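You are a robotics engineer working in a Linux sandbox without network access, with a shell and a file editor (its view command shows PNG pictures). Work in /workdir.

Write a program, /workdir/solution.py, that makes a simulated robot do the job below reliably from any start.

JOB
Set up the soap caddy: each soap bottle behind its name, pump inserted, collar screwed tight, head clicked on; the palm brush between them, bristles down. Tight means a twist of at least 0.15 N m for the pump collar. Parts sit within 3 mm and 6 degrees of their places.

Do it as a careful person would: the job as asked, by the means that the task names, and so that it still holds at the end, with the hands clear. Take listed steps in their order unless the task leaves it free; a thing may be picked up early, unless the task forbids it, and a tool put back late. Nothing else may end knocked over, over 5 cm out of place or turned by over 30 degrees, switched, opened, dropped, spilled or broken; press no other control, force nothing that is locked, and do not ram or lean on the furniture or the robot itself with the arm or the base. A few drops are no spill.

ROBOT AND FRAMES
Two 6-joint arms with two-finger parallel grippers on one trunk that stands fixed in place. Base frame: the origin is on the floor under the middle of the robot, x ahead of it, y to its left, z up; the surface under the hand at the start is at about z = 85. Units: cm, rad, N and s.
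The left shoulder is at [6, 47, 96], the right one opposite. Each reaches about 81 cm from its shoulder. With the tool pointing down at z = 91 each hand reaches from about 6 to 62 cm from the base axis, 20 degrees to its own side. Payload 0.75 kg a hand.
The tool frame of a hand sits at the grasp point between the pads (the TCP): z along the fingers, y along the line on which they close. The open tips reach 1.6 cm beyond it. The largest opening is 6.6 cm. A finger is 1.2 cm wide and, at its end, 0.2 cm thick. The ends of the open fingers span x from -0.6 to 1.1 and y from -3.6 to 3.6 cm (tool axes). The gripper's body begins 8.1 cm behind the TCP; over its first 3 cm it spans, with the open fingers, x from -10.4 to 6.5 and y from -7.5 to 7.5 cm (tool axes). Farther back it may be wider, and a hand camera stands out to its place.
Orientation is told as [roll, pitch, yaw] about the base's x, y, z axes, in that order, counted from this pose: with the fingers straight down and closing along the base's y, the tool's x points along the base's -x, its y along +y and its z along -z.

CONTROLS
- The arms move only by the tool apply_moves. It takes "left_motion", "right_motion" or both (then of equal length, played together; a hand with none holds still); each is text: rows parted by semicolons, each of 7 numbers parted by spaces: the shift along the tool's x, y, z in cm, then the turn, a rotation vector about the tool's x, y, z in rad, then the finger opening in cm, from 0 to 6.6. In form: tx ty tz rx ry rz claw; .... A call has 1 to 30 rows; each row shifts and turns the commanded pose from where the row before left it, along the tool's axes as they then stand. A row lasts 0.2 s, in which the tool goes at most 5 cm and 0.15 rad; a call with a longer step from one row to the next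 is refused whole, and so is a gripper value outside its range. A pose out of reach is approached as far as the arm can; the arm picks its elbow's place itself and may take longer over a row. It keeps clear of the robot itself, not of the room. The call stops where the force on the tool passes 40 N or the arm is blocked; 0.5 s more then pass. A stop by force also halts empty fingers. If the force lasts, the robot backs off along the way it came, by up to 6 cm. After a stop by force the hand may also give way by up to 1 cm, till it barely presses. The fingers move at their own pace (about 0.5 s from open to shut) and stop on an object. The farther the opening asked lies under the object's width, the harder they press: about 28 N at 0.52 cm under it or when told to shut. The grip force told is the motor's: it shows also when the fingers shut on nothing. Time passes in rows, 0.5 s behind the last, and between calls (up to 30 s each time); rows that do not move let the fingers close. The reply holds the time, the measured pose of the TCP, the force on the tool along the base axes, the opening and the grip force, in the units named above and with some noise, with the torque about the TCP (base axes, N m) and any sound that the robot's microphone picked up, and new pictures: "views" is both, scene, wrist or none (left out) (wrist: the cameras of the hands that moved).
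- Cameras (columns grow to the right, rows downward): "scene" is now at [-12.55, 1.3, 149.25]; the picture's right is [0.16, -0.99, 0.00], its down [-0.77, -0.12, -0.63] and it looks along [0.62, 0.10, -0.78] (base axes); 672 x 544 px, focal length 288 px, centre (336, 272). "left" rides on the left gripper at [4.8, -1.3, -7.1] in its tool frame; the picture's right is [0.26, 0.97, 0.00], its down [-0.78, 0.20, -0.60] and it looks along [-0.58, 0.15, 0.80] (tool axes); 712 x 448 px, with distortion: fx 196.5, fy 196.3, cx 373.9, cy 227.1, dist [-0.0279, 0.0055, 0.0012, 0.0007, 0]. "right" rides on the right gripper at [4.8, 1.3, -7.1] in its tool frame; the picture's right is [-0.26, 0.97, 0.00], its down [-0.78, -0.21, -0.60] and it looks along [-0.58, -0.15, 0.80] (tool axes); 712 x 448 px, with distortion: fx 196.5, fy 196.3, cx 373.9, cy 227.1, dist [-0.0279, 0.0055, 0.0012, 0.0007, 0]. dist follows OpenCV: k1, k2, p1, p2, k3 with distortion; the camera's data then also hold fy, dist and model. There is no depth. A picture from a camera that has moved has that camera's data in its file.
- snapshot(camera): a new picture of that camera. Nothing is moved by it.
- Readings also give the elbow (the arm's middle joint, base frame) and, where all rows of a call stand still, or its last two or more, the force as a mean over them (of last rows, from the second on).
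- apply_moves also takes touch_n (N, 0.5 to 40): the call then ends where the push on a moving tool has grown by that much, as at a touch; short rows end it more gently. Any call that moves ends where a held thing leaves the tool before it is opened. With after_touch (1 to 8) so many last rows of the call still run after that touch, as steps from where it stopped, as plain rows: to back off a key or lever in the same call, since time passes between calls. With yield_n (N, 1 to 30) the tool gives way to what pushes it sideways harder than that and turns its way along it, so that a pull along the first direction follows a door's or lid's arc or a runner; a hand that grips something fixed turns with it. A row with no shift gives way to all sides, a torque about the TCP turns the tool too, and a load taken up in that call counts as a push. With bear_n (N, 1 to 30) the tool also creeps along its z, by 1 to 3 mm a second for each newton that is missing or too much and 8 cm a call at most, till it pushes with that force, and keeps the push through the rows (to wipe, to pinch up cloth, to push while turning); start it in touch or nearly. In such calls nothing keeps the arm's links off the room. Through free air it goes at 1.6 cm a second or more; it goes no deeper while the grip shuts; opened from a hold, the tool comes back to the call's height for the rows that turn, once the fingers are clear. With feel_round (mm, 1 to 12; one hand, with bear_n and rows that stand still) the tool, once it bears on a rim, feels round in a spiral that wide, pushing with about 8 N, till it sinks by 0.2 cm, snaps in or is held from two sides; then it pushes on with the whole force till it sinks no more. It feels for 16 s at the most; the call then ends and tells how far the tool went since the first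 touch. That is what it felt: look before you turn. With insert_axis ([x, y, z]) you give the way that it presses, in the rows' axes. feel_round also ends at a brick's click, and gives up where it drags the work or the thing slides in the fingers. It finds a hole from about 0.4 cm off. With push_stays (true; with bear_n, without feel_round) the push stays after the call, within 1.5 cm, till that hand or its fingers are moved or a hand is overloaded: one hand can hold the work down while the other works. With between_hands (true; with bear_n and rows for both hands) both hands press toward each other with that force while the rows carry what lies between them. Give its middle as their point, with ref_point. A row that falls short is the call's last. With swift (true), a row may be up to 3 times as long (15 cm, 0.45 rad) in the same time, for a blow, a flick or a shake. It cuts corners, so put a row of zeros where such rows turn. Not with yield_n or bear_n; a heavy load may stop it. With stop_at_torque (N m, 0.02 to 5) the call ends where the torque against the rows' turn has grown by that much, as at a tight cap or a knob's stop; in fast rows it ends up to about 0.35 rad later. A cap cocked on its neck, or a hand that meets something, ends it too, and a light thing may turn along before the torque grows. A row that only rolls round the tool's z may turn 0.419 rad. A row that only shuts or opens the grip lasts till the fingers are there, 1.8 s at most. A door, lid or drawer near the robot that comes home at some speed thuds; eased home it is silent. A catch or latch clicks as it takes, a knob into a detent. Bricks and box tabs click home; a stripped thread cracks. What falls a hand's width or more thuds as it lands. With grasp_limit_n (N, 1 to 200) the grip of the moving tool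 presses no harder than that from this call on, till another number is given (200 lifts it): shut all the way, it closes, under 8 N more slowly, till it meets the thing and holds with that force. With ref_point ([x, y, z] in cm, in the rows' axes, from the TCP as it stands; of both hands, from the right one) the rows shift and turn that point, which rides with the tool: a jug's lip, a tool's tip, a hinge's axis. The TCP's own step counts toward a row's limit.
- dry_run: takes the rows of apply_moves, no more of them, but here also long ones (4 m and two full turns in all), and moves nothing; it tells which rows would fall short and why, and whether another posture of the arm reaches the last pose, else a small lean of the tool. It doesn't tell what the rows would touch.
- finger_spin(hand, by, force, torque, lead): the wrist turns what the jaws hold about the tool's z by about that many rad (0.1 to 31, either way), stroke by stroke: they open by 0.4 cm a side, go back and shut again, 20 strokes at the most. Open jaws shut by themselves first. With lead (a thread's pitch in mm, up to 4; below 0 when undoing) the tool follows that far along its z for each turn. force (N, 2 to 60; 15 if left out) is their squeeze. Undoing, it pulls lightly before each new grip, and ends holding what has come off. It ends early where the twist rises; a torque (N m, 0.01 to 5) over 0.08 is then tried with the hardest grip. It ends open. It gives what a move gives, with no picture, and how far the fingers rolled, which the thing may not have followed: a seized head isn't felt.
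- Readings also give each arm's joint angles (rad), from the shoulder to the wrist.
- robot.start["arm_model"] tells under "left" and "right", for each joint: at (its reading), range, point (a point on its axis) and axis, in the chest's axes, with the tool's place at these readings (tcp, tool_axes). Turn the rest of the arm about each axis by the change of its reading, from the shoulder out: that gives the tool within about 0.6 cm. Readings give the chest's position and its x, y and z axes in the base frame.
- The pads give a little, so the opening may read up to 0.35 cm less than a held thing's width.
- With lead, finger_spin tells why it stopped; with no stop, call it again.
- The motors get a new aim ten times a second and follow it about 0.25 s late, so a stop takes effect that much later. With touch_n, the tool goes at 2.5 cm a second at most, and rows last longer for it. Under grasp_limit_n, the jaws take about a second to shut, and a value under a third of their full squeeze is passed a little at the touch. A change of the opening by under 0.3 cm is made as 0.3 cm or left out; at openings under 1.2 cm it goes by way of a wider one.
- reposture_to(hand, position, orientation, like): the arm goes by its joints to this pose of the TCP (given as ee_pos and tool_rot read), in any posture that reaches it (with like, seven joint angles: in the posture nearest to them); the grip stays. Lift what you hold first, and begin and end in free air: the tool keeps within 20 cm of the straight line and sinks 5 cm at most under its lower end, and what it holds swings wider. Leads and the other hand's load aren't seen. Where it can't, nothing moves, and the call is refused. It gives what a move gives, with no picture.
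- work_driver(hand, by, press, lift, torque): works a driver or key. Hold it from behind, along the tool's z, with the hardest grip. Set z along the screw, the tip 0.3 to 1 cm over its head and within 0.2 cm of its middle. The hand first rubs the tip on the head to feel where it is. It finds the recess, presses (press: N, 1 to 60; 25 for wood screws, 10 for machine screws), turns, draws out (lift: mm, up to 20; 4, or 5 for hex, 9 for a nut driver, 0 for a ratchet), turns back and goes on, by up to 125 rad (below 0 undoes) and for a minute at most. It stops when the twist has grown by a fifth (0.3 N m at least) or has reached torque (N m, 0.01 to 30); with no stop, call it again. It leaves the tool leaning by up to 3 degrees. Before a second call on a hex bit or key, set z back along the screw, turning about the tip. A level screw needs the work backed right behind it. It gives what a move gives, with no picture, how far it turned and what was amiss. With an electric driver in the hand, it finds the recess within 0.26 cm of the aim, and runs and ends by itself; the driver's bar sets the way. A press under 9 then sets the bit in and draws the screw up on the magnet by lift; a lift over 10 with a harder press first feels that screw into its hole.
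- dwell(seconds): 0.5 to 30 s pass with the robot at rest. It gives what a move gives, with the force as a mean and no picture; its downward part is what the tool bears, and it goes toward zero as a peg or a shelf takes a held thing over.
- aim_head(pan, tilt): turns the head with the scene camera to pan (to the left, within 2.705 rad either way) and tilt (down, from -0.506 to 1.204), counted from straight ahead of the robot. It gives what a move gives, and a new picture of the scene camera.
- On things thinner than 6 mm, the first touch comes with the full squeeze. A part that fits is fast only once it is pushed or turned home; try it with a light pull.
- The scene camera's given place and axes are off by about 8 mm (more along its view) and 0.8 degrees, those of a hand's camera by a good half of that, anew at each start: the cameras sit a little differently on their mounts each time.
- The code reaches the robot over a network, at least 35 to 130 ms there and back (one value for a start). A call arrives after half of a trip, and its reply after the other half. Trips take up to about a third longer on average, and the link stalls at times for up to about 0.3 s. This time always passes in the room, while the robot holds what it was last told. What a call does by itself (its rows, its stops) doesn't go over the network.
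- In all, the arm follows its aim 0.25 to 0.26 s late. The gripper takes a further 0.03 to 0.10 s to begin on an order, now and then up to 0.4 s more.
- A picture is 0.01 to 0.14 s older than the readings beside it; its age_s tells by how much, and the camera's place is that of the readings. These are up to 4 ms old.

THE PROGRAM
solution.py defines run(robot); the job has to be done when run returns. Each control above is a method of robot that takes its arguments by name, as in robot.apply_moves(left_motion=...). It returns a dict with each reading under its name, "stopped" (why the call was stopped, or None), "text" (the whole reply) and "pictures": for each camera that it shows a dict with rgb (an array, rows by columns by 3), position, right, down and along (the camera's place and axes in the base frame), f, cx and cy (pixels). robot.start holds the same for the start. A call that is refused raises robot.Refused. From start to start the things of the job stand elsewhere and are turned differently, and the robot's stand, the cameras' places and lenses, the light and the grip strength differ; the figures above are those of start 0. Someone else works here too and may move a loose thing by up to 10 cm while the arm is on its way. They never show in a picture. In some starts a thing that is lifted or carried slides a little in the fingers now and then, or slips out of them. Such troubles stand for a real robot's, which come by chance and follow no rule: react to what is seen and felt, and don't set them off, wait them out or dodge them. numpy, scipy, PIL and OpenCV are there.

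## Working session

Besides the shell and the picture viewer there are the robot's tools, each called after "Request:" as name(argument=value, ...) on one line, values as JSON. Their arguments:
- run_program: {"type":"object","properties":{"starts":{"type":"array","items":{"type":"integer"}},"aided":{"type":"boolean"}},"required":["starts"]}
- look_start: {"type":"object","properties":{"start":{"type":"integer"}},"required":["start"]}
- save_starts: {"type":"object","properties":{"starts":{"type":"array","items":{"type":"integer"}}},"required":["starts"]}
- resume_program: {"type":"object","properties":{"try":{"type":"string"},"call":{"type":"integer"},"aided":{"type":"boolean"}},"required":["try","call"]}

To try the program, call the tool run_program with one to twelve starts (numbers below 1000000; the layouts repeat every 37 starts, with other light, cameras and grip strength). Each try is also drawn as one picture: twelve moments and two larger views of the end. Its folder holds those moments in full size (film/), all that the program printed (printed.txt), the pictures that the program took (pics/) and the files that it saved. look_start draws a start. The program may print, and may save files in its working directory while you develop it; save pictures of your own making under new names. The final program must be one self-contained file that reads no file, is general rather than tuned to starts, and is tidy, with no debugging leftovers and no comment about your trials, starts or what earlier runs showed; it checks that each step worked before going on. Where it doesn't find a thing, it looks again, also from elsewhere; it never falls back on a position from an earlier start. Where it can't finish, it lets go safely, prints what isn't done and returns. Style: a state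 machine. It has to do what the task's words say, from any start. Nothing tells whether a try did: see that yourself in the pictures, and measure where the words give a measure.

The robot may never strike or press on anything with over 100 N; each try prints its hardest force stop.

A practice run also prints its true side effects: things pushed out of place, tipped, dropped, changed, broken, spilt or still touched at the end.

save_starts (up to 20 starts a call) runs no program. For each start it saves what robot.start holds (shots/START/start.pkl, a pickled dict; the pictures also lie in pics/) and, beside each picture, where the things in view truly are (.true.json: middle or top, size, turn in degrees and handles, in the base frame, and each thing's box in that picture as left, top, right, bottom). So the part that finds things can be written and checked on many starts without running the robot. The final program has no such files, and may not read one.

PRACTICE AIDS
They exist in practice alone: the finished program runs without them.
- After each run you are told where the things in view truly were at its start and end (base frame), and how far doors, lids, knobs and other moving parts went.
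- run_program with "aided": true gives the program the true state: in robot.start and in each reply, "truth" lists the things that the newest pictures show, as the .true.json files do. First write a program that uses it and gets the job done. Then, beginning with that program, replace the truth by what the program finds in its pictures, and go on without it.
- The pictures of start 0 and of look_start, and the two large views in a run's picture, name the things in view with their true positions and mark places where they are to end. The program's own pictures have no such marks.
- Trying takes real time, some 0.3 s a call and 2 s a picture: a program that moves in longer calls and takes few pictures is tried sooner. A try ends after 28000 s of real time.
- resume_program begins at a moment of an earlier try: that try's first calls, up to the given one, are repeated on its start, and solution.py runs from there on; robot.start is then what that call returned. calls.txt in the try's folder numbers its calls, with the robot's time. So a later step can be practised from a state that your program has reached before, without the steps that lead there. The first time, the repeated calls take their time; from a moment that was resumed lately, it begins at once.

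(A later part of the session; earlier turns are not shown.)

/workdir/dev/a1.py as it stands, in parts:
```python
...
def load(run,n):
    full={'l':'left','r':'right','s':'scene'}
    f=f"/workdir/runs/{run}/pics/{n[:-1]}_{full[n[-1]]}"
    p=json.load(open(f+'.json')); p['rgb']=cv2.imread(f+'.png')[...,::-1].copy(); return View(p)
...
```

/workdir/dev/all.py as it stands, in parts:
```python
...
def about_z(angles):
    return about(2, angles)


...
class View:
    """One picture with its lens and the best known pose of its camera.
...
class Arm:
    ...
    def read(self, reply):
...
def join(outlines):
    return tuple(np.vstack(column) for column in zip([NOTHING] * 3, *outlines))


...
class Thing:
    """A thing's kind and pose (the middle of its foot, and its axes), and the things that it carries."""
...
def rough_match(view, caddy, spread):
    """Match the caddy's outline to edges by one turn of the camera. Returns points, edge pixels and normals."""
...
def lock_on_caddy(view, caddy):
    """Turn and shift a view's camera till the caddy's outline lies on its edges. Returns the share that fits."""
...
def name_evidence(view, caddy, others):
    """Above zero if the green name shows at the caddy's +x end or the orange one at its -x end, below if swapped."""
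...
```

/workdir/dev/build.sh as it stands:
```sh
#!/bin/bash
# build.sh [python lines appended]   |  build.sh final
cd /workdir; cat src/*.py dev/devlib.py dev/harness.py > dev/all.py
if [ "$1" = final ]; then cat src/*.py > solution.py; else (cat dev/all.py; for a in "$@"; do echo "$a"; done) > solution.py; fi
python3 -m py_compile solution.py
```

Request:
run_program(starts=[1070,1071,1072,1073,1074,1075,1076,1077,1078,1079,1099,1128])

```text
start 1070: the program ran to its end; ended at 946 s after 573 calls; force stops 0; side effects: none; picture: runs/056_start1070/film.png
truly, at the start (base frame, cm): soap caddy middle [44.8, 9.1, 86.5], turned -88.0 degrees; dish soap bottle middle [40.0, 43.8, 90.8], turned 88.0 degrees; pump insert middle [41.7, -9.7, 91.9], turned -70.0 degrees; hand soap bottle middle [40.6, 32.6, 90.8], turned -108.0 degrees; pump insert middle [43.5, -15.0, 91.9], turned -70.0 degrees; palm brush middle [57.8, -10.1, 88.7], turned 14.0 degrees; pump collar middle [31.4, 14.8, 85.9], turned -84.0 degrees; pump head middle [34.5, 6.9, 86.1], turned -96.0 degrees; pump collar middle [32.2, 21.8, 85.9], turned -90.0 degrees; pump head middle [30.8, -4.8, 86.1], turned -5.0 degrees; pump stand middle [42.6, -12.4, 89.7], turned -70.0 degrees; scrubbing brush middle [60.7, 33.1, 89.2], turned -20.0 degrees; dish cloth middle [66.2, 6.8, 85.3], its own corners [[52.5, 19.0, 85.5], [53.8, -5.9, 85.3], [78.8, -5.0, 85.5], [77.7, 20.0, 85.4]], 100% lying open; sink stopper middle [59.0, 45.0, 86.9], turned -90.0 degrees
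truly, at the end (base frame, cm): soap caddy middle [44.9, 9.0, 86.5], turned -88.0 degrees; dish soap bottle middle [44.6, 16.5, 91.6], turned 56.0 degrees; hand soap bottle middle [45.2, 1.5, 91.6], turned -135.0 degrees; pump insert middle [45.2, 1.6, 94.9], turned -71.0 degrees; palm brush middle [44.9, 9.1, 89.5], turned -55.0 degrees; pump collar middle [44.6, 16.5, 97.1], turned -92.0 degrees; pump head middle [43.5, 17.1, 100.9], turned -120.0 degrees; pump collar middle [45.2, 1.5, 97.1], turned 122.0 degrees; pump head middle [46.0, 0.6, 100.9], turned 41.0 degrees; scrubbing brush middle [60.7, 33.1, 89.2], turned -20.0 degrees; sink stopper middle [59.0, 45.0, 86.9], turned -90.0 degrees; pump stand middle [42.4, -12.3, 89.7], turned -70.0 degrees
truly, parts that move: rice cooker heat dial turns from 210 (shut) to 0 (open) degrees: 210 at the start, 210 to 210 on the way, 210 at the end; left store cupboard door turns from 0 (shut) to 108 (open) degrees: 0 at the start, 0 to 0 on the way, 0 at the end; right store cupboard door turns from 0 (shut) to 108 (open) degrees: 0 at the start, 0 to 0 on the way, 0 at the end

start 1071: the program ran to its end; ended at 1302 s after 782 calls; force stops 0; side effects: none; picture: runs/056_start1071/film.png
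truly, at the start (base frame, cm): soap caddy middle [46.3, 14.7, 86.5], turned -93.0 degrees; dish soap bottle middle [34.4, 54.2, 90.8], turned -102.0 degrees; pump insert middle [46.8, -2.2, 91.9], turned -95.0 degrees; hand soap bottle middle [44.4, 37.6, 90.8], turned -100.0 degrees; pump insert middle [46.3, -7.8, 91.9], turned -95.0 degrees; palm brush middle [36.2, -1.6, 88.7], turned 153.0 degrees; pump collar middle [36.8, 17.7, 85.9], turned 11.0 degrees; pump head middle [32.2, 11.7, 86.1], turned -75.0 degrees; pump collar middle [33.0, 24.5, 85.9], turned -162.0 degrees; pump head middle [31.2, 4.9, 86.1], turned -82.0 degrees; pump stand middle [46.6, -5.0, 89.7], turned -95.0 degrees; scrubbing brush middle [60.7, 38.1, 89.2], turned -20.0 degrees; sink stopper middle [59.0, 50.0, 86.9], turned -90.0 degrees; dish cloth middle [66.2, 11.8, 85.3], its own corners [[52.5, 24.0, 85.5], [53.8, -0.9, 85.3], [78.8, 0.0, 85.5], [77.7, 25.0, 85.4]], 100% lying open
truly, at the end (base frame, cm): soap caddy middle [46.0, 14.2, 86.5], turned -95.0 degrees; dish soap bottle middle [46.6, 21.6, 91.6], turned -134.0 degrees; hand soap bottle middle [45.4, 6.6, 91.6], turned -134.0 degrees; pump insert middle [45.4, 6.6, 94.9], turned -90.0 degrees; palm brush middle [46.1, 14.1, 89.5], turned -147.0 degrees; pump collar middle [45.4, 6.6, 97.1], turned -11.0 degrees; pump head middle [45.5, 22.0, 100.9], turned -110.0 degrees; pump collar middle [46.6, 21.6, 97.1], turned -168.0 degrees; pump head middle [44.5, 7.4, 100.9], turned -129.0 degrees; scrubbing brush middle [60.7, 38.1, 89.2], turned -20.0 degrees; sink stopper middle [59.0, 50.0, 86.9], turned -90.0 degrees
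truly, parts that move: rice cooker heat dial turns from 210 (shut) to 0 (open) degrees: 210 at the start, 210 to 210 on the way, 210 at the end; left store cupboard door turns from 0 (shut) to 108 (open) degrees: 0 at the start, 0 to 0 on the way, 0 at the end; right store cupboard door turns from 0 (shut) to 108 (open) degrees: 0 at the start, 0 to 0 on the way, 0 at the end
Setback in SCREW: the collar does not get tight

start 1072: the program ran to its end; ended at 1013 s after 589 calls; force stops 0; side effects: none; picture: runs/056_start1072/film.png
truly, at the start (base frame, cm): soap caddy middle [45.3, -2.3, 86.5], turned -80.0 degrees; dish soap bottle middle [42.8, 24.5, 90.8], turned -22.0 degrees; pump insert middle [43.6, -26.1, 91.9], turned -87.0 degrees; hand soap bottle middle [45.6, 16.1, 90.8], turned -95.0 degrees; pump insert middle [43.9, -31.7, 91.9], turned -87.0 degrees; palm brush middle [32.5, -33.8, 88.7], turned -20.0 degrees; pump collar middle [31.4, 1.9, 85.9], turned -102.0 degrees; pump head middle [33.7, -5.6, 86.1], turned 124.0 degrees; pump collar middle [35.1, 12.2, 85.9], turned -95.0 degrees; pump head middle [34.2, -19.7, 86.1], turned 4.0 degrees; pump stand middle [43.8, -28.9, 89.7], turned -87.0 degrees; scrubbing brush middle [60.7, 18.1, 89.2], turned -20.0 degrees; dish cloth middle [66.2, -8.2, 85.3], its own corners [[52.5, 4.0, 85.5], [53.8, -20.9, 85.3], [78.8, -20.0, 85.5], [77.7, 5.0, 85.4]], 100% lying open
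truly, at the end (base frame, cm): soap caddy middle [45.3, -2.3, 86.5], turned -80.0 degrees; dish soap bottle middle [44.0, 5.0, 91.6], turned -42.0 degrees; pump insert middle [44.0, 5.0, 94.9], turned 15.0 degrees; hand soap bottle middle [46.5, -9.7, 91.6], turned -24.0 degrees; pump insert middle [46.4, -9.7, 94.9], turned -71.0 degrees; palm brush middle [45.3, -2.2, 89.5], turned -129.0 degrees; pump collar middle [44.0, 5.0, 97.1], turned -106.0 degrees; pump head middle [43.4, 6.0, 100.9], turned -150.0 degrees; pump collar middle [46.5, -9.7, 97.1], turned -128.0 degrees; pump head middle [45.6, -10.6, 100.9], turned -41.0 degrees; pump stand middle [43.7, -29.0, 89.7], turned -88.0 degrees; sink stopper middle [59.0, 30.0, 86.9], turned -90.0 degrees
truly, parts that move: rice cooker heat dial turns from 210 (shut) to 0 (open) degrees: 210 at the start, 210 to 210 on the way, 210 at the end; left store cupboard door turns from 0 (shut) to 108 (open) degrees: 0 at the start, 0 to 0 on the way, 0 at the end; right store cupboard door turns from 0 (shut) to 108 (open) degrees: 0 at the start, 0 to 0 on the way, 0 at the end

start 1073: the program ran to its end; ended at 1036 s after 620 calls; force stops 0; side effects: none; picture: runs/056_start1073/film.png
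truly, at the start (base frame, cm): soap caddy middle [52.2, -3.5, 86.5], turned -84.0 degrees; dish soap bottle middle [38.5, 20.4, 90.8], turned -57.0 degrees; pump insert middle [50.1, -21.5, 91.9], turned -82.0 degrees; hand soap bottle middle [50.5, 20.9, 90.8], turned 12.0 degrees; pump insert middle [50.9, -27.1, 91.9], turned -82.0 degrees; palm brush middle [64.3, -27.0, 88.7], turned 76.0 degrees; pump collar middle [51.4, 12.3, 85.9], turned -120.0 degrees; pump head middle [37.3, 3.9, 86.1], turned -91.0 degrees; pump collar middle [39.4, -1.5, 85.9], turned -80.0 degrees; pump head middle [37.2, -17.8, 86.1], turned -24.0 degrees; pump stand middle [50.5, -24.3, 89.7], turned -82.0 degrees; scrubbing brush middle [65.7, 18.1, 89.2], turned -20.0 degrees
truly, at the end (base frame, cm): soap caddy middle [52.2, -3.6, 86.5], turned -84.0 degrees; dish soap bottle middle [51.3, 3.9, 91.6], turned -60.0 degrees; pump insert middle [51.3, 4.0, 94.9], turned -82.0 degrees; hand soap bottle middle [52.9, -11.2, 91.6], turned 10.0 degrees; pump insert middle [52.9, -11.2, 94.9], turned -71.0 degrees; palm brush middle [52.3, -3.7, 89.5], turned 15.0 degrees; pump collar middle [52.9, -11.2, 97.1], turned -164.0 degrees; pump head middle [50.4, 4.7, 100.9], turned -130.0 degrees; pump collar middle [51.3, 3.9, 97.1], turned -85.0 degrees; pump head middle [52.1, -12.1, 100.9], turned -40.0 degrees; pump stand middle [50.4, -24.5, 89.7], turned -82.0 degrees
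truly, parts that move: rice cooker heat dial turns from 210 (shut) to 0 (open) degrees: 210 at the start, 210 to 210 on the way, 210 at the end; right store cupboard door turns from 0 (shut) to 108 (open) degrees: 0 at the start, 0 to 0 on the way, 0 at the end

start 1074: the program ran to its end; ended at 1030 s after 601 calls; force stops 0; side effects: none; picture: runs/056_start1074/film.png
truly, at the start (base frame, cm): soap caddy middle [43.2, 7.5, 86.5], turned -87.0 degrees; dish soap bottle middle [32.6, 29.3, 90.8], turned -65.0 degrees; pump insert middle [43.7, -14.6, 91.9], turned -74.0 degrees; hand soap bottle middle [42.7, 28.0, 90.8], turned 165.0 degrees; pump insert middle [45.2, -20.0, 91.9], turned -74.0 degrees; palm brush middle [31.7, -11.2, 88.7], turned -87.0 degrees; pump collar middle [34.9, 12.5, 85.9], turned 97.0 degrees; pump head middle [31.8, 7.5, 86.1], turned -93.0 degrees; pump collar middle [32.7, 17.9, 85.9], turned -94.0 degrees; pump head middle [31.8, 1.6, 86.1], turned -60.0 degrees; pump stand middle [44.4, -17.3, 89.7], turned -74.0 degrees; scrubbing brush middle [60.7, 28.1, 89.2], turned -20.0 degrees; sink stopper middle [59.0, 40.0, 86.9], turned -90.0 degrees; dish cloth middle [66.2, 1.8, 85.3], its own corners [[52.5, 14.0, 85.5], [53.8, -10.9, 85.3], [78.8, -10.0, 85.5], [77.7, 15.0, 85.4]], 100% lying open
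truly, at the end (base frame, cm): soap caddy middle [43.0, 7.0, 86.5], turned -86.0 degrees; dish soap bottle middle [42.6, 14.4, 91.6], turned -82.0 degrees; pump insert middle [42.6, 14.4, 94.9], turned -74.0 degrees; hand soap bottle middle [43.5, -0.5, 91.6], turned 131.0 degrees; pump insert middle [43.5, -0.6, 94.9], turned -64.0 degrees; palm brush middle [43.1, 7.0, 89.5], turned -126.0 degrees; pump collar middle [43.5, -0.5, 97.1], turned 60.0 degrees; pump head middle [41.6, 15.1, 100.9], turned -121.0 degrees; pump collar middle [42.6, 14.4, 97.1], turned -102.0 degrees; pump head middle [42.5, -1.4, 100.9], turned -50.0 degrees; pump stand middle [44.4, -17.3, 89.7], turned -74.0 degrees; sink stopper middle [59.0, 40.0, 86.9], turned -90.0 degrees; scrubbing brush middle [60.7, 28.1, 89.2], turned -20.0 degrees
truly, parts that move: rice cooker heat dial turns from 210 (shut) to 0 (open) degrees: 210 at the start, 210 to 210 on the way, 210 at the end; left store cupboard door turns from 0 (shut) to 108 (open) degrees: 0 at the start, 0 to 0 on the way, 0 at the end; right store cupboard door turns from 0 (shut) to 108 (open) degrees: 0 at the start, 0 to 0 on the way, 0 at the end

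start 1075: the program ran to its end; ended at 979 s after 558 calls; force stops 0; side effects: none; picture: runs/056_start1075/film.png
truly, at the start (base frame, cm): soap caddy middle [44.8, -3.3, 86.5], turned -83.0 degrees; dish soap bottle middle [46.9, 31.8, 90.8], turned -47.0 degrees; pump insert middle [34.4, -23.8, 91.9], turned -100.0 degrees; hand soap bottle middle [42.9, 17.6, 90.8], turned -85.0 degrees; pump insert middle [33.5, -29.3, 91.9], turned -100.0 degrees; palm brush middle [50.4, -25.5, 88.7], turned 11.0 degrees; pump collar middle [34.3, 4.7, 85.9], turned 156.0 degrees; pump head middle [30.9, -8.0, 86.1], turned -176.0 degrees; pump collar middle [35.7, 17.6, 85.9], turned 26.0 degrees; pump head middle [31.1, -13.9, 86.1], turned -78.0 degrees; pump stand middle [34.0, -26.5, 89.7], turned -100.0 degrees; scrubbing brush middle [60.7, 18.1, 89.2], turned -20.0 degrees; sink stopper middle [59.0, 30.0, 86.9], turned -90.0 degrees; dish cloth middle [66.2, -8.2, 85.3], its own corners [[52.5, 4.0, 85.5], [53.8, -20.9, 85.3], [78.8, -19.9, 85.5], [77.7, 5.0, 85.4]], 100% lying open
truly, at the end (base frame, cm): soap caddy middle [44.9, -3.3, 86.5], turned -84.0 degrees; dish soap bottle middle [44.1, 4.1, 91.6], turned -84.0 degrees; pump insert middle [44.1, 4.1, 94.9], turned -7.0 degrees; hand soap bottle middle [45.7, -10.7, 91.6], turned -15.0 degrees; pump insert middle [45.7, -10.7, 94.9], turned -96.0 degrees; palm brush middle [45.0, -3.2, 89.5], turned -88.0 degrees; pump collar middle [44.1, 4.1, 97.1], turned 145.0 degrees; pump head middle [43.5, 5.2, 100.9], turned -150.0 degrees; pump collar middle [45.7, -10.7, 97.1], turned 14.0 degrees; pump head middle [45.1, -11.8, 100.9], turned -31.0 degrees; pump stand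 middle [34.0, -26.6, 89.7], turned -100.0 degrees; sink stopper middle [59.0, 30.0, 86.9], turned -90.0 degrees
truly, parts that move: rice cooker heat dial turns from 210 (shut) to 0 (open) degrees: 210 at the start, 210 to 210 on the way, 210 at the end; left store cupboard door turns from 0 (shut) to 108 (open) degrees: 0 at the start, 0 to 0 on the way, 0 at the end; right store cupboard door turns from 0 (shut) to 108 (open) degrees: 0 at the start, 0 to 0 on the way, 0 at the end

start 1076: the program ran to its end; ended at 1312 s after 704 calls; force stops 0; side effects: none; picture: runs/056_start1076/film.png
truly, at the start (base frame, cm): soap caddy middle [49.0, 7.6, 86.5], turned -90.0 degrees; dish soap bottle middle [50.6, 40.3, 90.8], turned 29.0 degrees; pump insert middle [55.0, -14.1, 91.9], turned -94.0 degrees; hand soap bottle middle [48.2, 29.0, 90.8], turned -89.0 degrees; pump insert middle [54.6, -19.7, 91.9], turned -94.0 degrees; palm brush middle [45.1, -21.3, 88.7], turned -25.0 degrees; pump collar middle [37.7, 11.9, 85.9], turned 105.0 degrees; pump head middle [37.0, 3.3, 86.1], turned 47.0 degrees; pump collar middle [36.2, 18.2, 85.9], turned -73.0 degrees; pump head middle [36.5, -6.5, 86.1], turned 22.0 degrees; pump stand middle [54.8, -16.9, 89.7], turned -94.0 degrees; scrubbing brush middle [65.7, 28.1, 89.2], turned -20.0 degrees
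truly, at the end (base frame, cm): soap caddy middle [49.1, 7.6, 86.5], turned -89.0 degrees; dish soap bottle middle [49.1, 15.1, 91.6], turned -1.0 degrees; pump insert middle [49.2, 0.1, 94.9], turned -59.0 degrees; hand soap bottle middle [49.2, 0.1, 91.6], turned -95.0 degrees; pump insert middle [49.1, 15.1, 94.9], turned -94.0 degrees; palm brush middle [49.2, 7.5, 89.5], turned 143.0 degrees; pump collar middle [49.2, 0.1, 97.1], turned 84.0 degrees; pump head middle [50.1, 14.5, 100.9], turned 58.0 degrees; pump collar middle [49.1, 15.1, 97.1], turned -79.0 degrees; pump head middle [50.0, -0.8, 100.9], turned 41.0 degrees; pump stand middle [54.8, -17.2, 89.7], turned -95.0 degrees; sink stopper middle [64.0, 40.0, 86.9], turned -90.0 degrees
truly, parts that move: rice cooker heat dial turns from 210 (shut) to 0 (open) degrees: 210 at the start, 210 to 210 on the way, 210 at the end; left store cupboard door turns from 0 (shut) to 108 (open) degrees: 0 at the start, 0 to 0 on the way, 0 at the end; right store cupboard door turns from 0 (shut) to 108 (open) degrees: 0 at the start, 0 to 0 on the way, 0 at the end
Setback in CARRY: stopped in row 6 (right hand): the held thing left the tool; the commanded pose is now the measured one

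start 1077: the program ran to its end; ended at 934 s after 534 calls; force stops 0; side effects: none; picture: runs/056_start1077/film.png
truly, at the start (base frame, cm): soap caddy middle [46.3, -4.2, 86.5], turned -98.0 degrees; dish soap bottle middle [34.8, 18.0, 90.8], turned 76.0 degrees; pump insert middle [45.6, -24.3, 91.9], turned -102.0 degrees; hand soap bottle middle [46.3, 12.7, 90.8], turned 97.0 degrees; pump insert middle [44.4, -29.8, 91.9], turned -102.0 degrees; palm brush middle [35.2, -37.7, 88.7], turned -173.0 degrees; pump collar middle [31.3, -0.8, 85.9], turned -72.0 degrees; pump head middle [36.4, -6.8, 86.1], turned -89.0 degrees; pump collar middle [34.5, 11.1, 85.9], turned -100.0 degrees; pump head middle [33.9, -14.2, 86.1], turned 110.0 degrees; pump stand middle [45.0, -27.1, 89.7], turned -102.0 degrees; scrubbing brush middle [60.7, 18.1, 89.2], turned -20.0 degrees; sink stopper middle [59.0, 30.0, 86.9], turned -90.0 degrees; dish cloth middle [66.2, -8.2, 85.3], its own corners [[52.5, 4.0, 85.5], [53.8, -20.9, 85.3], [78.8, -20.0, 85.5], [77.7, 5.0, 85.4]], 100% lying open; rice cooker heat dial middle [73.3, -26.0, 90.2], turned to 210.0 degrees (shut 210.0, open 0.0)
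truly, at the end (base frame, cm): soap caddy middle [46.2, -4.2, 86.5], turned -98.0 degrees; dish soap bottle middle [47.4, 3.2, 91.6], turned 81.0 degrees; pump insert middle [47.4, 3.2, 94.9], turned -15.0 degrees; hand soap bottle middle [45.2, -11.6, 91.6], turned 148.0 degrees; pump insert middle [45.2, -11.5, 94.9], turned -93.0 degrees; palm brush middle [46.4, -4.2, 89.5], turned 68.0 degrees; pump collar middle [45.2, -11.6, 97.1], turned -113.0 degrees; pump head middle [46.5, 4.0, 100.9], turned -130.0 degrees; pump collar middle [47.4, 3.2, 97.1], turned -121.0 degrees; pump head middle [46.1, -10.8, 100.9], turned 129.0 degrees; pump stand middle [45.0, -27.2, 89.7], turned -102.0 degrees; sink stopper middle [59.0, 30.0, 86.9], turned -90.0 degrees
truly, parts that move: rice cooker heat dial turns from 210 (shut) to 0 (open) degrees: 210 at the start, 210 to 210 on the way, 210 at the end; left store cupboard door turns from 0 (shut) to 108 (open) degrees: 0 at the start, 0 to 0 on the way, 0 at the end; right store cupboard door turns from 0 (shut) to 108 (open) degrees: 0 at the start, 0 to 0 on the way, 0 at the end

start 1078: the program ran to its end; ended at 1378 s after 744 calls; force stops 0; side effects: none; picture: runs/056_start1078/film.png
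truly, at the start (base frame, cm): soap caddy middle [52.4, 6.4, 86.5], turned 89.0 degrees; dish soap bottle middle [38.5, 34.1, 90.8], turned -89.0 degrees; pump insert middle [52.4, -15.5, 91.9], turned -90.0 degrees; hand soap bottle middle [50.0, 28.0, 90.8], turned 128.0 degrees; pump insert middle [52.4, -21.1, 91.9], turned -90.0 degrees; palm brush middle [38.2, -22.2, 88.7], turned 131.0 degrees; pump collar middle [40.8, 8.0, 85.9], turned -119.0 degrees; pump head middle [42.7, 15.0, 86.1], turned -109.0 degrees; pump collar middle [36.0, 19.4, 85.9], turned -88.0 degrees; pump head middle [41.3, -7.4, 86.1], turned 106.0 degrees; pump stand middle [52.4, -18.3, 89.7], turned -90.0 degrees; scrubbing brush middle [65.7, 28.1, 89.2], turned -20.0 degrees
truly, at the end (base frame, cm): soap caddy middle [52.4, 6.5, 86.5], turned 89.0 degrees; dish soap bottle middle [52.3, -1.1, 91.6], turned -1.0 degrees; pump insert middle [52.3, -1.0, 94.9], turned -104.0 degrees; hand soap bottle middle [52.6, 14.0, 91.6], turned 108.0 degrees; pump insert middle [52.7, 14.1, 94.9], turned -85.0 degrees; palm brush middle [52.6, 6.6, 89.5], turned -148.0 degrees; pump collar middle [52.6, 14.0, 97.1], turned -112.0 degrees; pump head middle [51.6, 14.7, 100.9], turned -121.0 degrees; pump collar middle [52.3, -1.1, 97.1], turned -6.0 degrees; pump head middle [53.1, 0.0, 100.8], turned 139.0 degrees; pump stand middle [52.4, -18.1, 89.7], turned -90.0 degrees; sink stopper middle [64.0, 40.0, 86.9], turned -90.0 degrees; scrubbing brush middle [65.7, 28.1, 89.2], turned -20.0 degrees
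truly, parts that move: rice cooker heat dial turns from 210 (shut) to 0 (open) degrees: 210 at the start, 210 to 210 on the way, 210 at the end; left store cupboard door turns from 0 (shut) to 108 (open) degrees: 0 at the start, 0 to 0 on the way, 0 at the end; right store cupboard door turns from 0 (shut) to 108 (open) degrees: 0 at the start, 0 to 0 on the way, 0 at the end
Setback in READ_NAMES: the names on the caddy cannot be read
Setback in READ_NAMES: the names on the caddy cannot be read

start 1079: the program ran to its end; ended at 1103 s after 667 calls; force stops 0; side effects: none; picture: runs/056_start1079/film.png
truly, at the start (base frame, cm): soap caddy middle [52.4, 10.6, 86.5], turned -87.0 degrees; dish soap bottle middle [46.6, 36.5, 90.8], turned -48.0 degrees; pump insert middle [54.6, -5.3, 91.9], turned -86.0 degrees; hand soap bottle middle [48.8, 26.6, 90.8], turned 74.0 degrees; pump insert middle [54.9, -10.9, 91.9], turned -86.0 degrees; palm brush middle [44.7, -11.2, 88.7], turned -111.0 degrees; pump collar middle [41.9, 15.5, 85.9], turned -83.0 degrees; pump head middle [38.8, 9.2, 86.1], turned -71.0 degrees; pump collar middle [37.4, 26.7, 85.9], turned 93.0 degrees; pump head middle [38.2, -3.5, 86.1], turned 134.0 degrees; pump stand middle [54.7, -8.1, 89.7], turned -86.0 degrees
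truly, at the end (base frame, cm): soap caddy middle [52.4, 10.6, 86.5], turned -87.0 degrees; dish soap bottle middle [52.1, 18.1, 91.6], turned -84.0 degrees; pump insert middle [52.1, 18.1, 94.9], turned -45.0 degrees; hand soap bottle middle [52.7, 3.0, 91.6], turned -9.0 degrees; pump insert middle [52.7, 3.1, 94.9], turned 164.0 degrees; palm brush middle [52.5, 10.5, 89.5], turned -62.0 degrees; pump collar middle [52.1, 18.1, 97.1], turned -100.0 degrees; pump head middle [51.1, 18.7, 100.9], turned -120.0 degrees; pump collar middle [52.7, 3.0, 97.1], turned 15.0 degrees; pump head middle [53.3, 4.1, 100.8], turned 152.0 degrees; sink stopper middle [64.0, 45.0, 86.9], turned -90.0 degrees; scrubbing brush middle [65.7, 33.1, 89.2], turned -20.0 degrees
truly, parts that move: rice cooker heat dial turns from 210 (shut) to 0 (open) degrees: 210 at the start, 210 to 210 on the way, 210 at the end; left store cupboard door turns from 0 (shut) to 108 (open) degrees: 0 at the start, 0 to 0 on the way, 0 at the end; right store cupboard door turns from 0 (shut) to 108 (open) degrees: 0 at the start, 0 to 0 on the way, 0 at the end

start 1099: the program ran to its end; ended at 1145 s after 657 calls; force stops 0; side effects: none; picture: runs/056_start1099/film.png
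truly, at the start (base frame, cm): soap caddy middle [50.1, -0.7, 86.5], turned -98.0 degrees; dish soap bottle middle [42.7, 27.7, 90.8], turned -107.0 degrees; pump insert middle [49.5, -26.8, 91.9], turned -68.0 degrees; hand soap bottle middle [48.7, 15.6, 90.8], turned -76.0 degrees; pump insert middle [51.7, -32.0, 91.9], turned -68.0 degrees; palm brush middle [37.4, -26.6, 88.7], turned -27.0 degrees; pump collar middle [38.1, -0.9, 85.9], turned -73.0 degrees; pump head middle [50.8, -16.8, 86.1], turned 149.0 degrees; pump collar middle [39.0, 6.5, 85.9], turned -19.0 degrees; pump head middle [42.6, -15.4, 86.1], turned -78.0 degrees; pump stand middle [50.6, -29.4, 89.7], turned -68.0 degrees; rice cooker heat dial middle [78.3, -26.0, 90.2], turned to 210.0 degrees (shut 210.0, open 0.0); scrubbing brush middle [65.7, 18.1, 89.2], turned -20.0 degrees; dish cloth middle [71.2, -8.2, 85.3], its own corners [[57.5, 4.0, 85.5], [58.8, -20.9, 85.3], [83.8, -20.0, 85.5], [82.7, 5.0, 85.4]], 100% lying open
truly, at the end (base frame, cm): soap caddy middle [50.1, -0.7, 86.5], turned -98.0 degrees; dish soap bottle middle [51.2, 6.7, 91.6], turned -99.0 degrees; pump insert middle [51.2, 6.8, 94.9], turned -50.0 degrees; hand soap bottle middle [49.0, -8.0, 91.6], turned -6.0 degrees; pump insert middle [49.1, -8.0, 94.9], turned -39.0 degrees; palm brush middle [50.2, -0.7, 89.5], turned -56.0 degrees; pump collar middle [51.2, 6.7, 97.1], turned -50.0 degrees; pump head middle [48.3, -9.0, 100.9], turned -39.0 degrees; pump collar middle [49.0, -8.0, 97.1], turned -53.0 degrees; pump head middle [50.8, 5.7, 100.9], turned -21.0 degrees; pump stand middle [50.5, -29.2, 89.7], turned -68.0 degrees
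truly, parts that move: rice cooker heat dial turns from 210 (shut) to 0 (open) degrees: 210 at the start, 210 to 210 on the way, 210 at the end; left store cupboard door turns from 0 (shut) to 108 (open) degrees: 0 at the start, 0 to 0 on the way, 0 at the end; right store cupboard door turns from 0 (shut) to 108 (open) degrees: 0 at the start, 0 to 0 on the way, 0 at the end

start 1128: the program ran to its end; ended at 1321 s after 720 calls; force stops 0; side effects: none; picture: runs/056_start1128/film.png
truly, at the start (base frame, cm): soap caddy middle [53.1, 12.8, 86.5], turned -89.0 degrees; dish soap bottle middle [49.8, 39.9, 90.8], turned -17.0 degrees; pump insert middle [53.5, -11.3, 91.9], turned -101.0 degrees; hand soap bottle middle [55.1, 30.6, 90.8], turned -65.0 degrees; pump insert middle [52.5, -16.8, 91.9], turned -101.0 degrees; palm brush middle [43.3, -12.7, 88.7], turned -95.0 degrees; pump collar middle [43.5, 17.7, 85.9], turned -92.0 degrees; pump head middle [43.0, 9.2, 86.1], turned -66.0 degrees; pump collar middle [43.0, 30.1, 85.9], turned -57.0 degrees; pump head middle [43.7, -2.1, 86.1], turned -85.0 degrees; scrubbing brush middle [70.7, 33.1, 89.2], turned -20.0 degrees
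truly, at the end (base frame, cm): soap caddy middle [52.8, 12.7, 86.5], turned -91.0 degrees; dish soap bottle middle [52.9, 20.1, 91.6], turned -44.0 degrees; pump insert middle [52.9, 20.1, 94.9], turned -58.0 degrees; hand soap bottle middle [52.7, 5.3, 91.6], turned -96.0 degrees; pump insert middle [52.8, 5.3, 94.9], turned -99.0 degrees; palm brush middle [52.9, 12.6, 89.5], turned -54.0 degrees; pump collar middle [52.9, 20.1, 97.1], turned -106.0 degrees; pump head middle [51.8, 20.6, 100.9], turned -111.0 degrees; pump collar middle [52.7, 5.3, 97.1], turned 170.0 degrees; pump head middle [52.0, 4.4, 100.9], turned -41.0 degrees; pump stand middle [53.0, -14.1, 89.7], turned -101.0 degrees
truly, parts that move: rice cooker heat dial turns from 210 (shut) to 0 (open) degrees: 210 at the start, 210 to 210 on the way, 210 at the end; left store cupboard door turns from 0 (shut) to 108 (open) degrees: 0 at the start, 0 to 0 on the way, 0 at the end; right store cupboard door turns from 0 (shut) to 108 (open) degrees: 0 at the start, 0 to 0 on the way, 0 at the end
Setback in PICK: the insert is not where it was seen
Setback in CARRY: stopped in row 1 (left hand): the held thing left the tool; the commanded pose is now the measured one
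```

```bash
cd /workdir && sed 's/039/056/g' dev/ends.py > dev/ends_056.py && python3 dev/ends_056.py && ls runs/056_start1078/pics/*.png | sed 's/.*\///; s/.png//' | head -90 | tr '\n' ' '; echo; cat dev/pp.py; sed -n 285,305p src/e_plan.py
```

```text
000_left 000_right 000_scene 004_scene 007_left 009_left 012_left 014_left 017_left 019_left 022_left 025_left 028_left 032_right 035_right 038_right 040_right 043_right 046_right 048_right 051_right 054_right 056_scene 059_left 062_scene 065_left 067_left 069_left 072_left 074_left 077_left 081_left 083_left 086_left 091_right 093_right 095_right 099_right 101_right 103_right 105_right 108_right 111_right 114_scene 117_left 119_scene 121_left 124_left 126_left 128_left 131_left 133_left 135_left 137_left 140_left 143_right 145_right 148_right 150_right 152_right 154_right 156_right 159_right 161_right 163_scene 165_left 167_scene 169_left 171_left 174_left 177_left 180_left 182_left 185_left 194_left 208_left 211_scene 215_right 217_right 220_right 223_right 229_right 231_right 233_right 256_right 260_scene 262_left 264_left 267_left 270_left 
import sys,glob
from PIL import Image,ImageDraw
import numpy as np
d=sys.argv[1]; names=sys.argv[2:]
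full={'l':'left','r':'right','s':'scene'}
cols=3 if len(names)>4 else 2
w,h=600,378
W=Image.new('RGB',(cols*w,((len(names)+cols-1)//cols)*h))
for i,n in enumerate(names):
    f=f"{d}/pics/{n[:-1]}_{full[n[-1]]}.png"
    im=Image.open(f).convert('RGB')
    if n[-1]=='s': im=im.crop((336-130,272-95,336+130,272+69))
    a=(255*(np.array(im.resize((w,h),Image.LANCZOS))/255.)**.75).astype(np.uint8)
    t=Image.fromarray(a); ImageDraw.Draw(t).text((4,4),n,fill=(255,255,0)); W.paste(t,((i%cols)*w,(i//cols)*h))
W.save('dev/pp.png')
def lookout_behind(arm, marks, outward, obstacles):
    """A posture from which the camera sees marks on a face that is turned away from the robot, or None."""
    random, count = np.random.default_rng(0), 4000
    sights = np.outer(random.uniform(5, 15, count), outward) + random.uniform([0, -9, 14], [0, 9, 22], (count, 3))
    cameras = marks.mean(0) + sights
    axes = leaning(arm.heading_to(cameras) + random.uniform(-0.7, 0.7, count), random.uniform(0, 1.1, count),
                   random.uniform(-3.0, 3.0, count))
    postures = arm.postures(cameras - axes @ arm.mount()[0], axes)
    merit = in_view(arm, postures, marks).mean(-1) * (unit(sights) @ outward) * (arm.strain(postures) < 2)
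    for k in np.argsort(-merit)[:300]:
        cloud, needs = arm_cloud(arm, postures[k], OPEN)
        low, far = (cloud[:, 2] - needs).min() < COUNTER + 11, cloud[:, 0].max() > FAR_LIMIT + 1
        if merit[k] > 0.15 and not low and not far and clearance(arm, postures[k], OPEN, obstacles) > 1.9:
            return postures[k]
    return None


class Twist(NamedTuple):
    """How one hand holds a bottle while the other turns its collar, from a first spin to a last."""
    cost: float
    brace: Approach
```

View /workdir/dev/ends056.png

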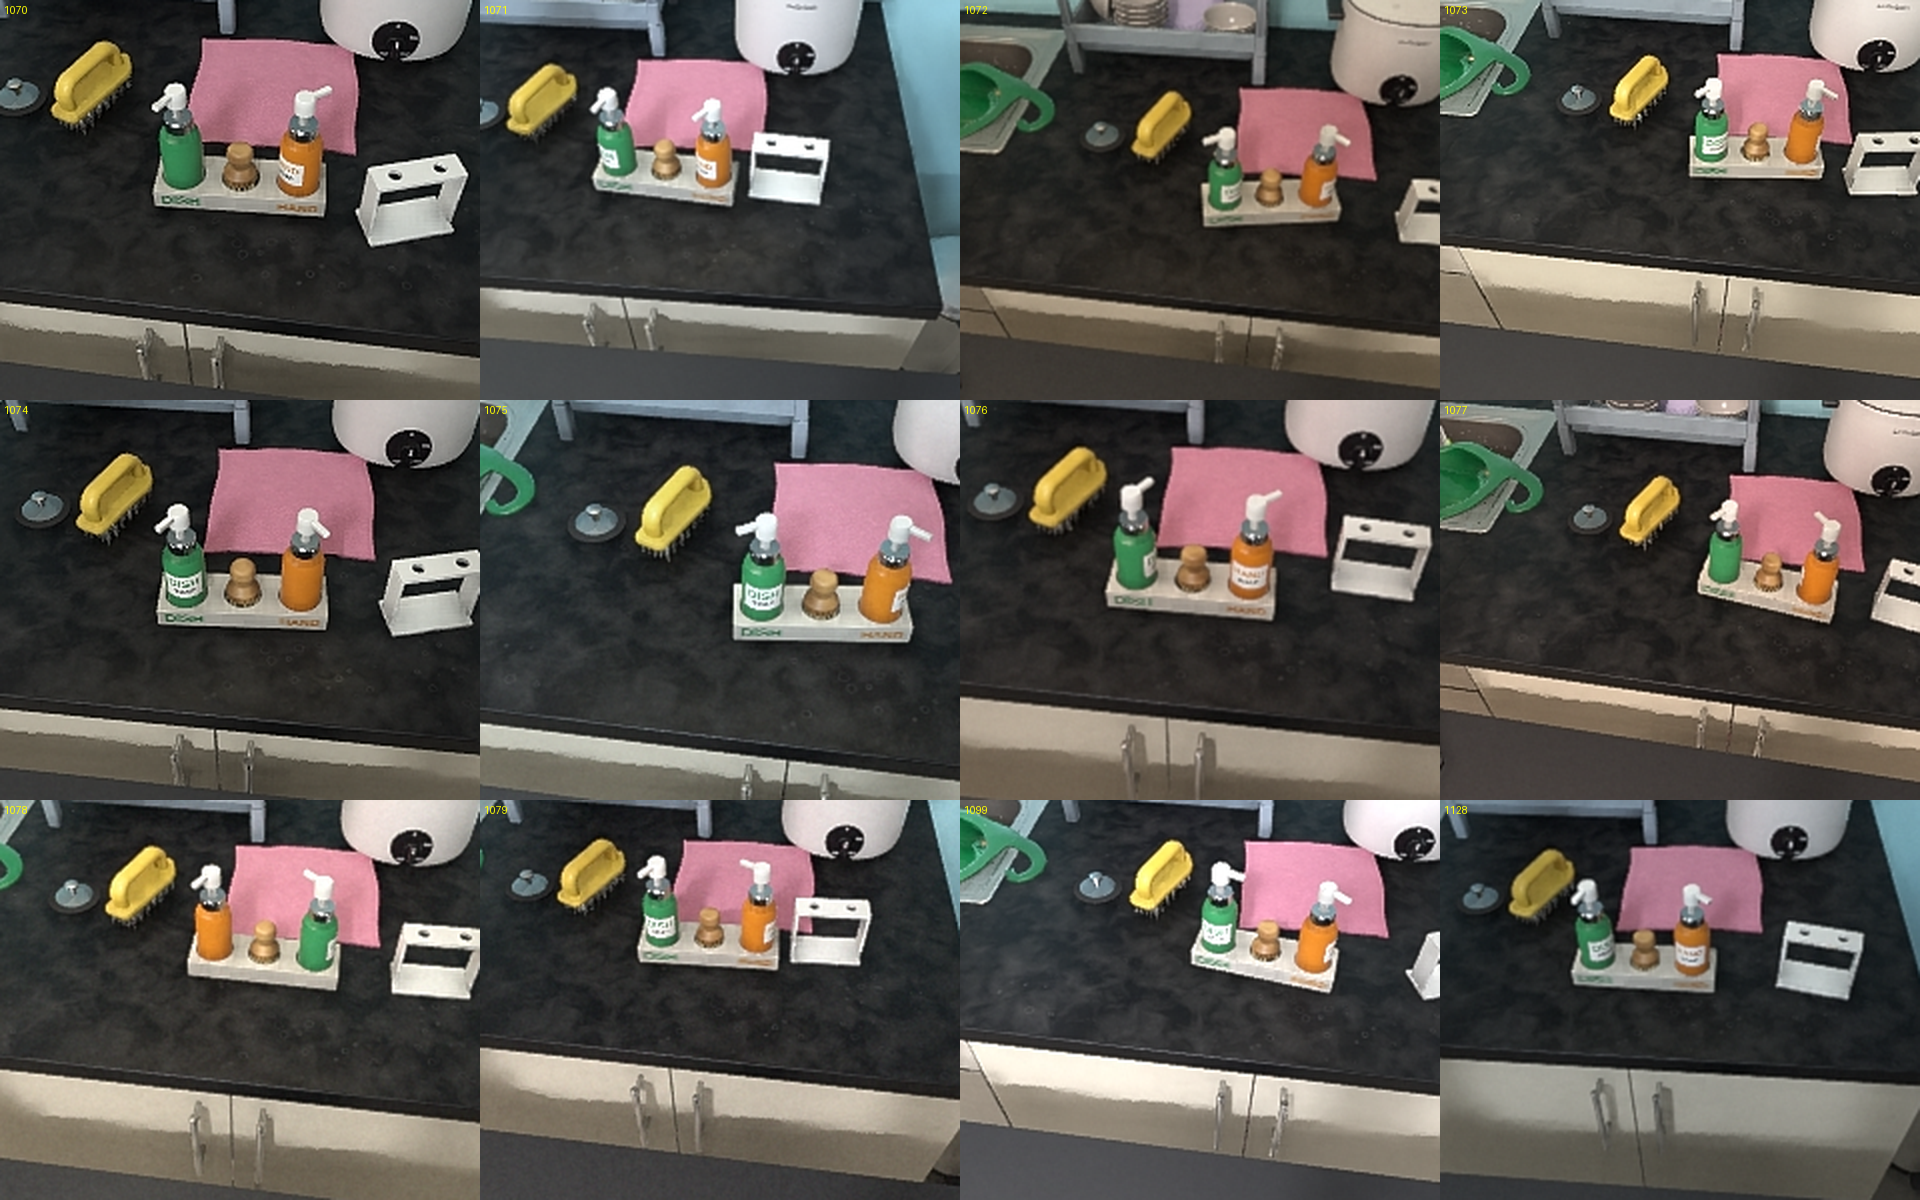

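```bash
cd /workdir && python3 dev/pp.py runs/056_start1078 059l 117l 165l 056s
```

```text
(no output)
```

View /workdir/dev/pp.png

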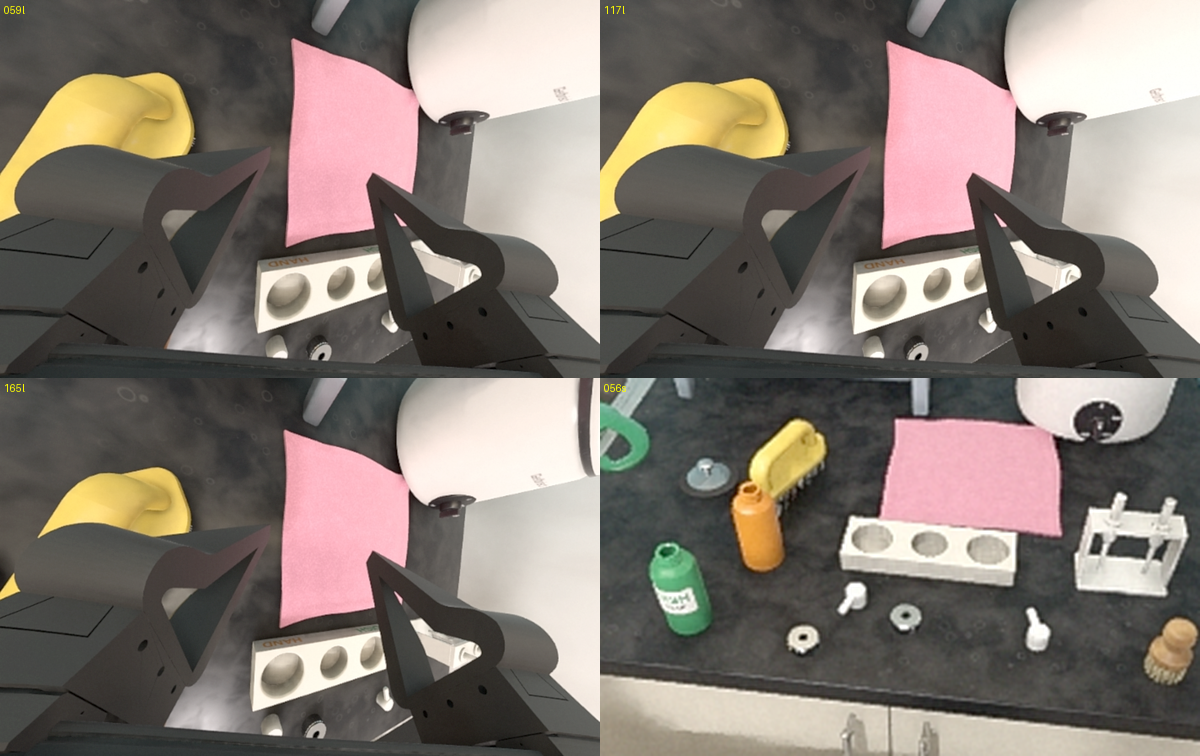

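```bash
cd /workdir && bash dev/build.sh && bash dev/build.sh final && cat > dev/n1.py <<'EOF'
exec(open('/workdir/dev/all.py').read())
import json, glob
def view_of(p):
    d = json.load(open(p + '.json')); d['rgb'] = cv2.imread(p + '.png')[..., ::-1].copy(); return View(d)
caddy = Thing('caddy', np.array([52.4, 6.4, 85.0]), about_z(np.radians(89)))
for n in ('059', '117', '165'):
    v = view_of(f'runs/056_start1078/pics/{n}_left')
    m = rough_match(v, caddy, 0.2)
    for k in range(2): sh = lock_on_caddy(v, caddy)
    print(n, round(sh, 2), v.position, name_evidence(v, caddy, []))
lay = {}
for f in sorted(glob.glob('shots/*/pics/000_scene.true.json')):
    s = int(f.split('/')[1]); ts = json.load(open(f)); ts = ts if isinstance(ts, list) else ts.get('things')
    c = [t for t in ts if t['name'] == 'soap caddy']
    if c: lay.setdefault(s % 37, (s, c[0]['centre'], c[0]['yaw']))
print(len(lay), {k: v for k, v in lay.items() if v[2] > 0})
EOF
python3 dev/n1.py; grep -n "FAR_LIMIT" src/*.py; ls shots | head -50 | tr '\n' ' '
```

```text
059 0.82 [ 66.045  20.458 105.339] -0.096648455
117 0.84 [ 66.426  19.913 105.744] -0.17418823
165 0.88 [ 66.405  20.106 106.6  ] -0.18841952
37 {5: (116, [52.4, 6.4, 86.5], 89.0), 7: (118, [43.3, 4.7, 86.5], 90.0), 25: (136, [45.2, 4.3, 86.5], 95.0)}
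src/e_plan.py:7:NEAR_LIMIT, FAR_LIMIT = 32.0, 69.0
src/e_plan.py:221:        room = np.minimum(room, max(FAR_LIMIT, points[0, 0], points[-1, 0]) + 2 - points[:, 0])
src/e_plan.py:271:    safe = (cloud[..., 2] - needs > floor - 3).all(1) & (cloud[..., 0] < FAR_LIMIT + 2).all(1) & (shares > 0)
src/e_plan.py:296:        low, far = (cloud[:, 2] - needs).min() < COUNTER + 11, cloud[:, 0].max() > FAR_LIMIT + 1
0 1 10 100 101 102 103 104 105 106 107 108 109 11 110 111 112 113 114 115 116 117 118 119 12 120 121 122 123 124 125 126 127 128 129 13 130 131 132 133 134 135 136 137 138 139 14 140 141 142 
```

```bash
cd /workdir && ls runs/056_start1071/pics/*.png | sed 's/.*\///; s/.png//' | tail -n +23 | tr '\n' ' '; echo; python3 - <<'EOF'
import re
L=[l.split() for l in open('runs/056_start1071/calls.txt')]
print([(l[0],l[1]) for l in L if l[3]!='apply_moves'])
EOF
```

```text
057_scene 058_scene 060_left 063_left 066_left 070_left 073_left 076_left 078_left 091_left 094_scene 096_left 098_left 102_left 106_left 110_left 112_left 134_left 138_scene 140_left 142_left 146_left 150_left 154_left 164_left 168_scene 170_left 172_left 175_left 179_left 182_left 184_left 187_left 201_left 204_scene 208_left 215_right 288_scene 290_left 292_left 295_left 298_left 302_left 304_left 317_left 320_scene 322_left 324_left 327_left 330_left 333_left 335_left 337_left 350_left 353_scene 355_left 357_left 360_left 363_left 366_left 368_left 370_left 393_left 396_scene 398_left 400_left 403_left 406_left 409_left 411_left 413_left 427_left 430_scene 434_left 440_right 683_scene 687_left 693_right 707_scene 709_left 711_left 714_left 718_left 721_left 723_left 725_left 743_left 746_scene 748_left 750_left 753_left 758_left 761_left 763_left 765_left 783_left 786_scene 790_left 792_left 795_left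 799_left 804_left 806_left 810_left 826_left 832_scene 
[('3', '6.3'), ('43', '116.7'), ('44', '123.7'), ('75', '167.6'), ('114', '225.1'), ('141', '275.2'), ('174', '330.0'), ('251', '496.3'), ('282', '548.9'), ('314', '594.6'), ('356', '656.3'), ('389', '703.4'), ('634', '1079.7'), ('658', '1123.8'), ('697', '1174.5'), ('737', '1227.4'), ('782', '1301.7')]
```

```bash
cd /workdir && python3 - <<'EOF'
L=[l.split() for l in open('runs/056_start1071/calls.txt')]
t=[float(l[1]) for l in L]
import numpy as np
d=np.diff([0]+t)
print(' '.join('%.1f'%x for x in d[174:251])); print()
print(' '.join('%.1f'%x for x in d[389:660]))
EOF
python3 dev/pp.py runs/056_start1071 427l 434l 440r 683s 687l 693r; sed -n 302,350p src/e_plan.py
```

```text
6.1 1.5 2.7 0.8 2.5 1.0 1.5 1.0 5.5 0.8 1.9 1.5 5.0 1.0 1.4 3.1 1.4 5.0 1.0 1.4 3.1 1.4 5.0 1.1 1.4 3.0 1.4 5.1 1.0 1.4 3.1 1.4 5.0 1.0 1.5 3.0 1.4 5.0 1.1 1.4 3.0 1.0 1.5 5.0 1.0 1.4 3.1 1.4 5.0 1.0 1.6 3.1 1.4 2.4 1.7 1.6 1.6 1.6 1.2 1.0 1.4 3.3 1.0 1.5 1.6 1.6 1.0 1.4 1.5 5.0 1.1 1.4 1.6 2.5 1.7 4.1 0.1

4.1 1.5 2.3 0.8 2.4 1.1 1.4 1.0 4.4 0.8 2.2 1.4 2.6 1.1 1.4 1.6 1.1 1.4 2.7 1.1 1.4 1.6 1.5 2.6 1.0 1.2 1.7 1.6 2.6 1.0 1.4 1.6 1.6 2.6 1.0 1.2 1.6 1.5 2.6 1.0 1.4 1.6 1.1 1.4 2.6 1.1 1.4 1.6 1.0 1.1 1.0 1.4 2.6 1.2 1.5 1.6 1.4 2.8 1.0 1.4 1.6 1.5 2.6 1.0 1.4 1.6 1.0 1.1 1.4 2.6 1.0 1.4 1.7 1.0 1.0 1.4 2.6 1.1 1.4 1.6 1.1 1.4 2.6 1.0 1.4 1.6 1.1 1.0 1.4 2.6 1.1 1.4 1.6 1.0 1.4 2.7 1.0 1.4 1.7 1.0 1.4 2.6 1.0 1.4 1.7 1.0 1.0 1.0 1.4 2.7 1.0 1.4 1.6 1.1 1.0 1.4 2.6 1.1 1.4 1.7 1.5 2.6 1.0 1.4 1.6 1.1 1.1 1.1 1.4 2.7 1.2 1.2 1.6 1.0 1.1 1.0 1.9 2.7 1.0 1.4 1.6 1.5 2.6 1.0 1.4 1.6 1.5 1.6 1.6 1.4 1.1 1.4 1.6 1.8 1.7 1.6 1.4 1.1 1.4 1.8 1.4 1.7 1.6 1.4 1.0 1.5 1.7 1.4 1.6 1.6 1.4 1.1 1.4 1.6 1.0 1.4 1.7 1.6 1.4 1.0 1.5 1.6 1.3 1.4 1.6 1.7 1.4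 1.2 1.4 1.8 1.9 1.6 2.2 1.4 1.0 1.4 1.7 1.4 1.7 1.6 1.9 1.1 1.4 1.6 2.0 1.6 1.6 1.4 1.0 1.5 1.6 1.0 1.0 1.0 1.5 1.6 2.1 1.5 1.0 1.4 1.6 1.1 1.4 1.6 1.7 1.4 1.0 1.6 1.6 1.5 1.6 1.6 1.4 1.0 1.5 1.6 1.4 4.5 1.0 1.5 1.6 2.1 1.4 3.2 0.1 4.1 1.6 2.2 0.9 2.4 1.1 1.4 1.0 4.4 0.9 1.8 1.4 1.7 1.0 1.4 1.4 4.4 1.1 1.4 1.6 2.1 1.5 3.2 0.1 3.8 0.9
class Twist(NamedTuple):
    """How one hand holds a bottle while the other turns its collar, from a first spin to a last."""
    cost: float
    brace: Approach
    turner: Approach
    last_spin: float


def plan_strokes(arm, collar, obstacles, partner):
    """The best approach for turning a collar clockwise beside the other hand, and the spin at which a stroke ends."""
    room_at = partial(clearance, arm, opening=COLLAR_GRIP.opening, obstacles=obstacles, partner=partner)
    best = Approach(np.inf, arm, None, 0.0, UP), 0.0
    spins = arm.heading_to(collar.foot) + np.radians(np.arange(100, -101, -5))
    for lean in (0.0, 0.3, 0.55, 0.8, 1.0, 1.2):
        hold = COLLAR_GRIP.hold(lean)
        points, axes = hold.spun(spins).tool_on(collar)
        postures = arm.postures(points, axes)
        costs = arm.strain(postures) + np.where(np.abs(postures[:, 3]) < 1.45, 0, np.inf)
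        hopeful = costs < 3.5
        costs[hopeful], costs[~hopeful] = costs[hopeful] + crowding(room_at(postures[hopeful])), np.inf
        jumps = np.abs(np.diff(postures, axis=0)).max(1) > 0.3
        for first in np.flatnonzero(np.isfinite(costs)):
            spans = range(first + 6, min(first + 33, len(spins)))
            cost, last = min(((costs[first:k + 1].max() + 45 / (k - first) + 0.5 * lean, k)
                              for k in spans if not jumps[first:k].any()), default=(np.inf, 0))
            if cost < best[0].cost:
                away = -axes[first, :, 2]
                stops = points[first] + np.outer([0, 3, 6], away)
                path = arm.solve(stops, np.tile(axes[first], (3, 1, 1)), postures[first])
                if np.isfinite(path_strain(arm, path)) and room_at(path).min() > 0:
                    best = Approach(cost, arm, hold, spins[first], away), spins[last]
    return best


def plan_twist(arms, bottle, collar, obstacles):
    """The best way for one hand to hold a bottle from the side while the other screws its collar on."""
    best, upright = Twist(np.inf, None, None, 0.0), Thing(bottle.kind, bottle.foot)
    bare = [thing for thing in obstacles if thing.kind != "collar" or thing not in bottle.family()]
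    for arm, lean in product(arms, (1.1, 1.25, 1.4)):
        hold, options = BOTTLE_GRIP.hold(lean), []
        spins = arm.heading_to(bottle.foot) + np.radians(np.arange(-70, 71, 14))
        for spin, point, axes in zip(spins, *hold.spun(spins).tool_on(upright)):
            path = arm.solve(point - np.outer([7, 3.5, 0], axes[:, 2]), np.tile(axes, (3, 1, 1)))
            cost = 0.6 * float(path_strain(arm, path))
            if cost < best.cost:
                cost += float(crowding(clearance(arm, path, OPEN, [t for t in obstacles if t is not bottle]).min()))
                options.append((Approach(cost, arm, hold, spin, -axes[:, 2]), path[-1]))
        for brace, posture in sorted(options, key=lambda option: option[0].cost)[:4]:
            if brace.cost + 1.4 < best.cost:
```

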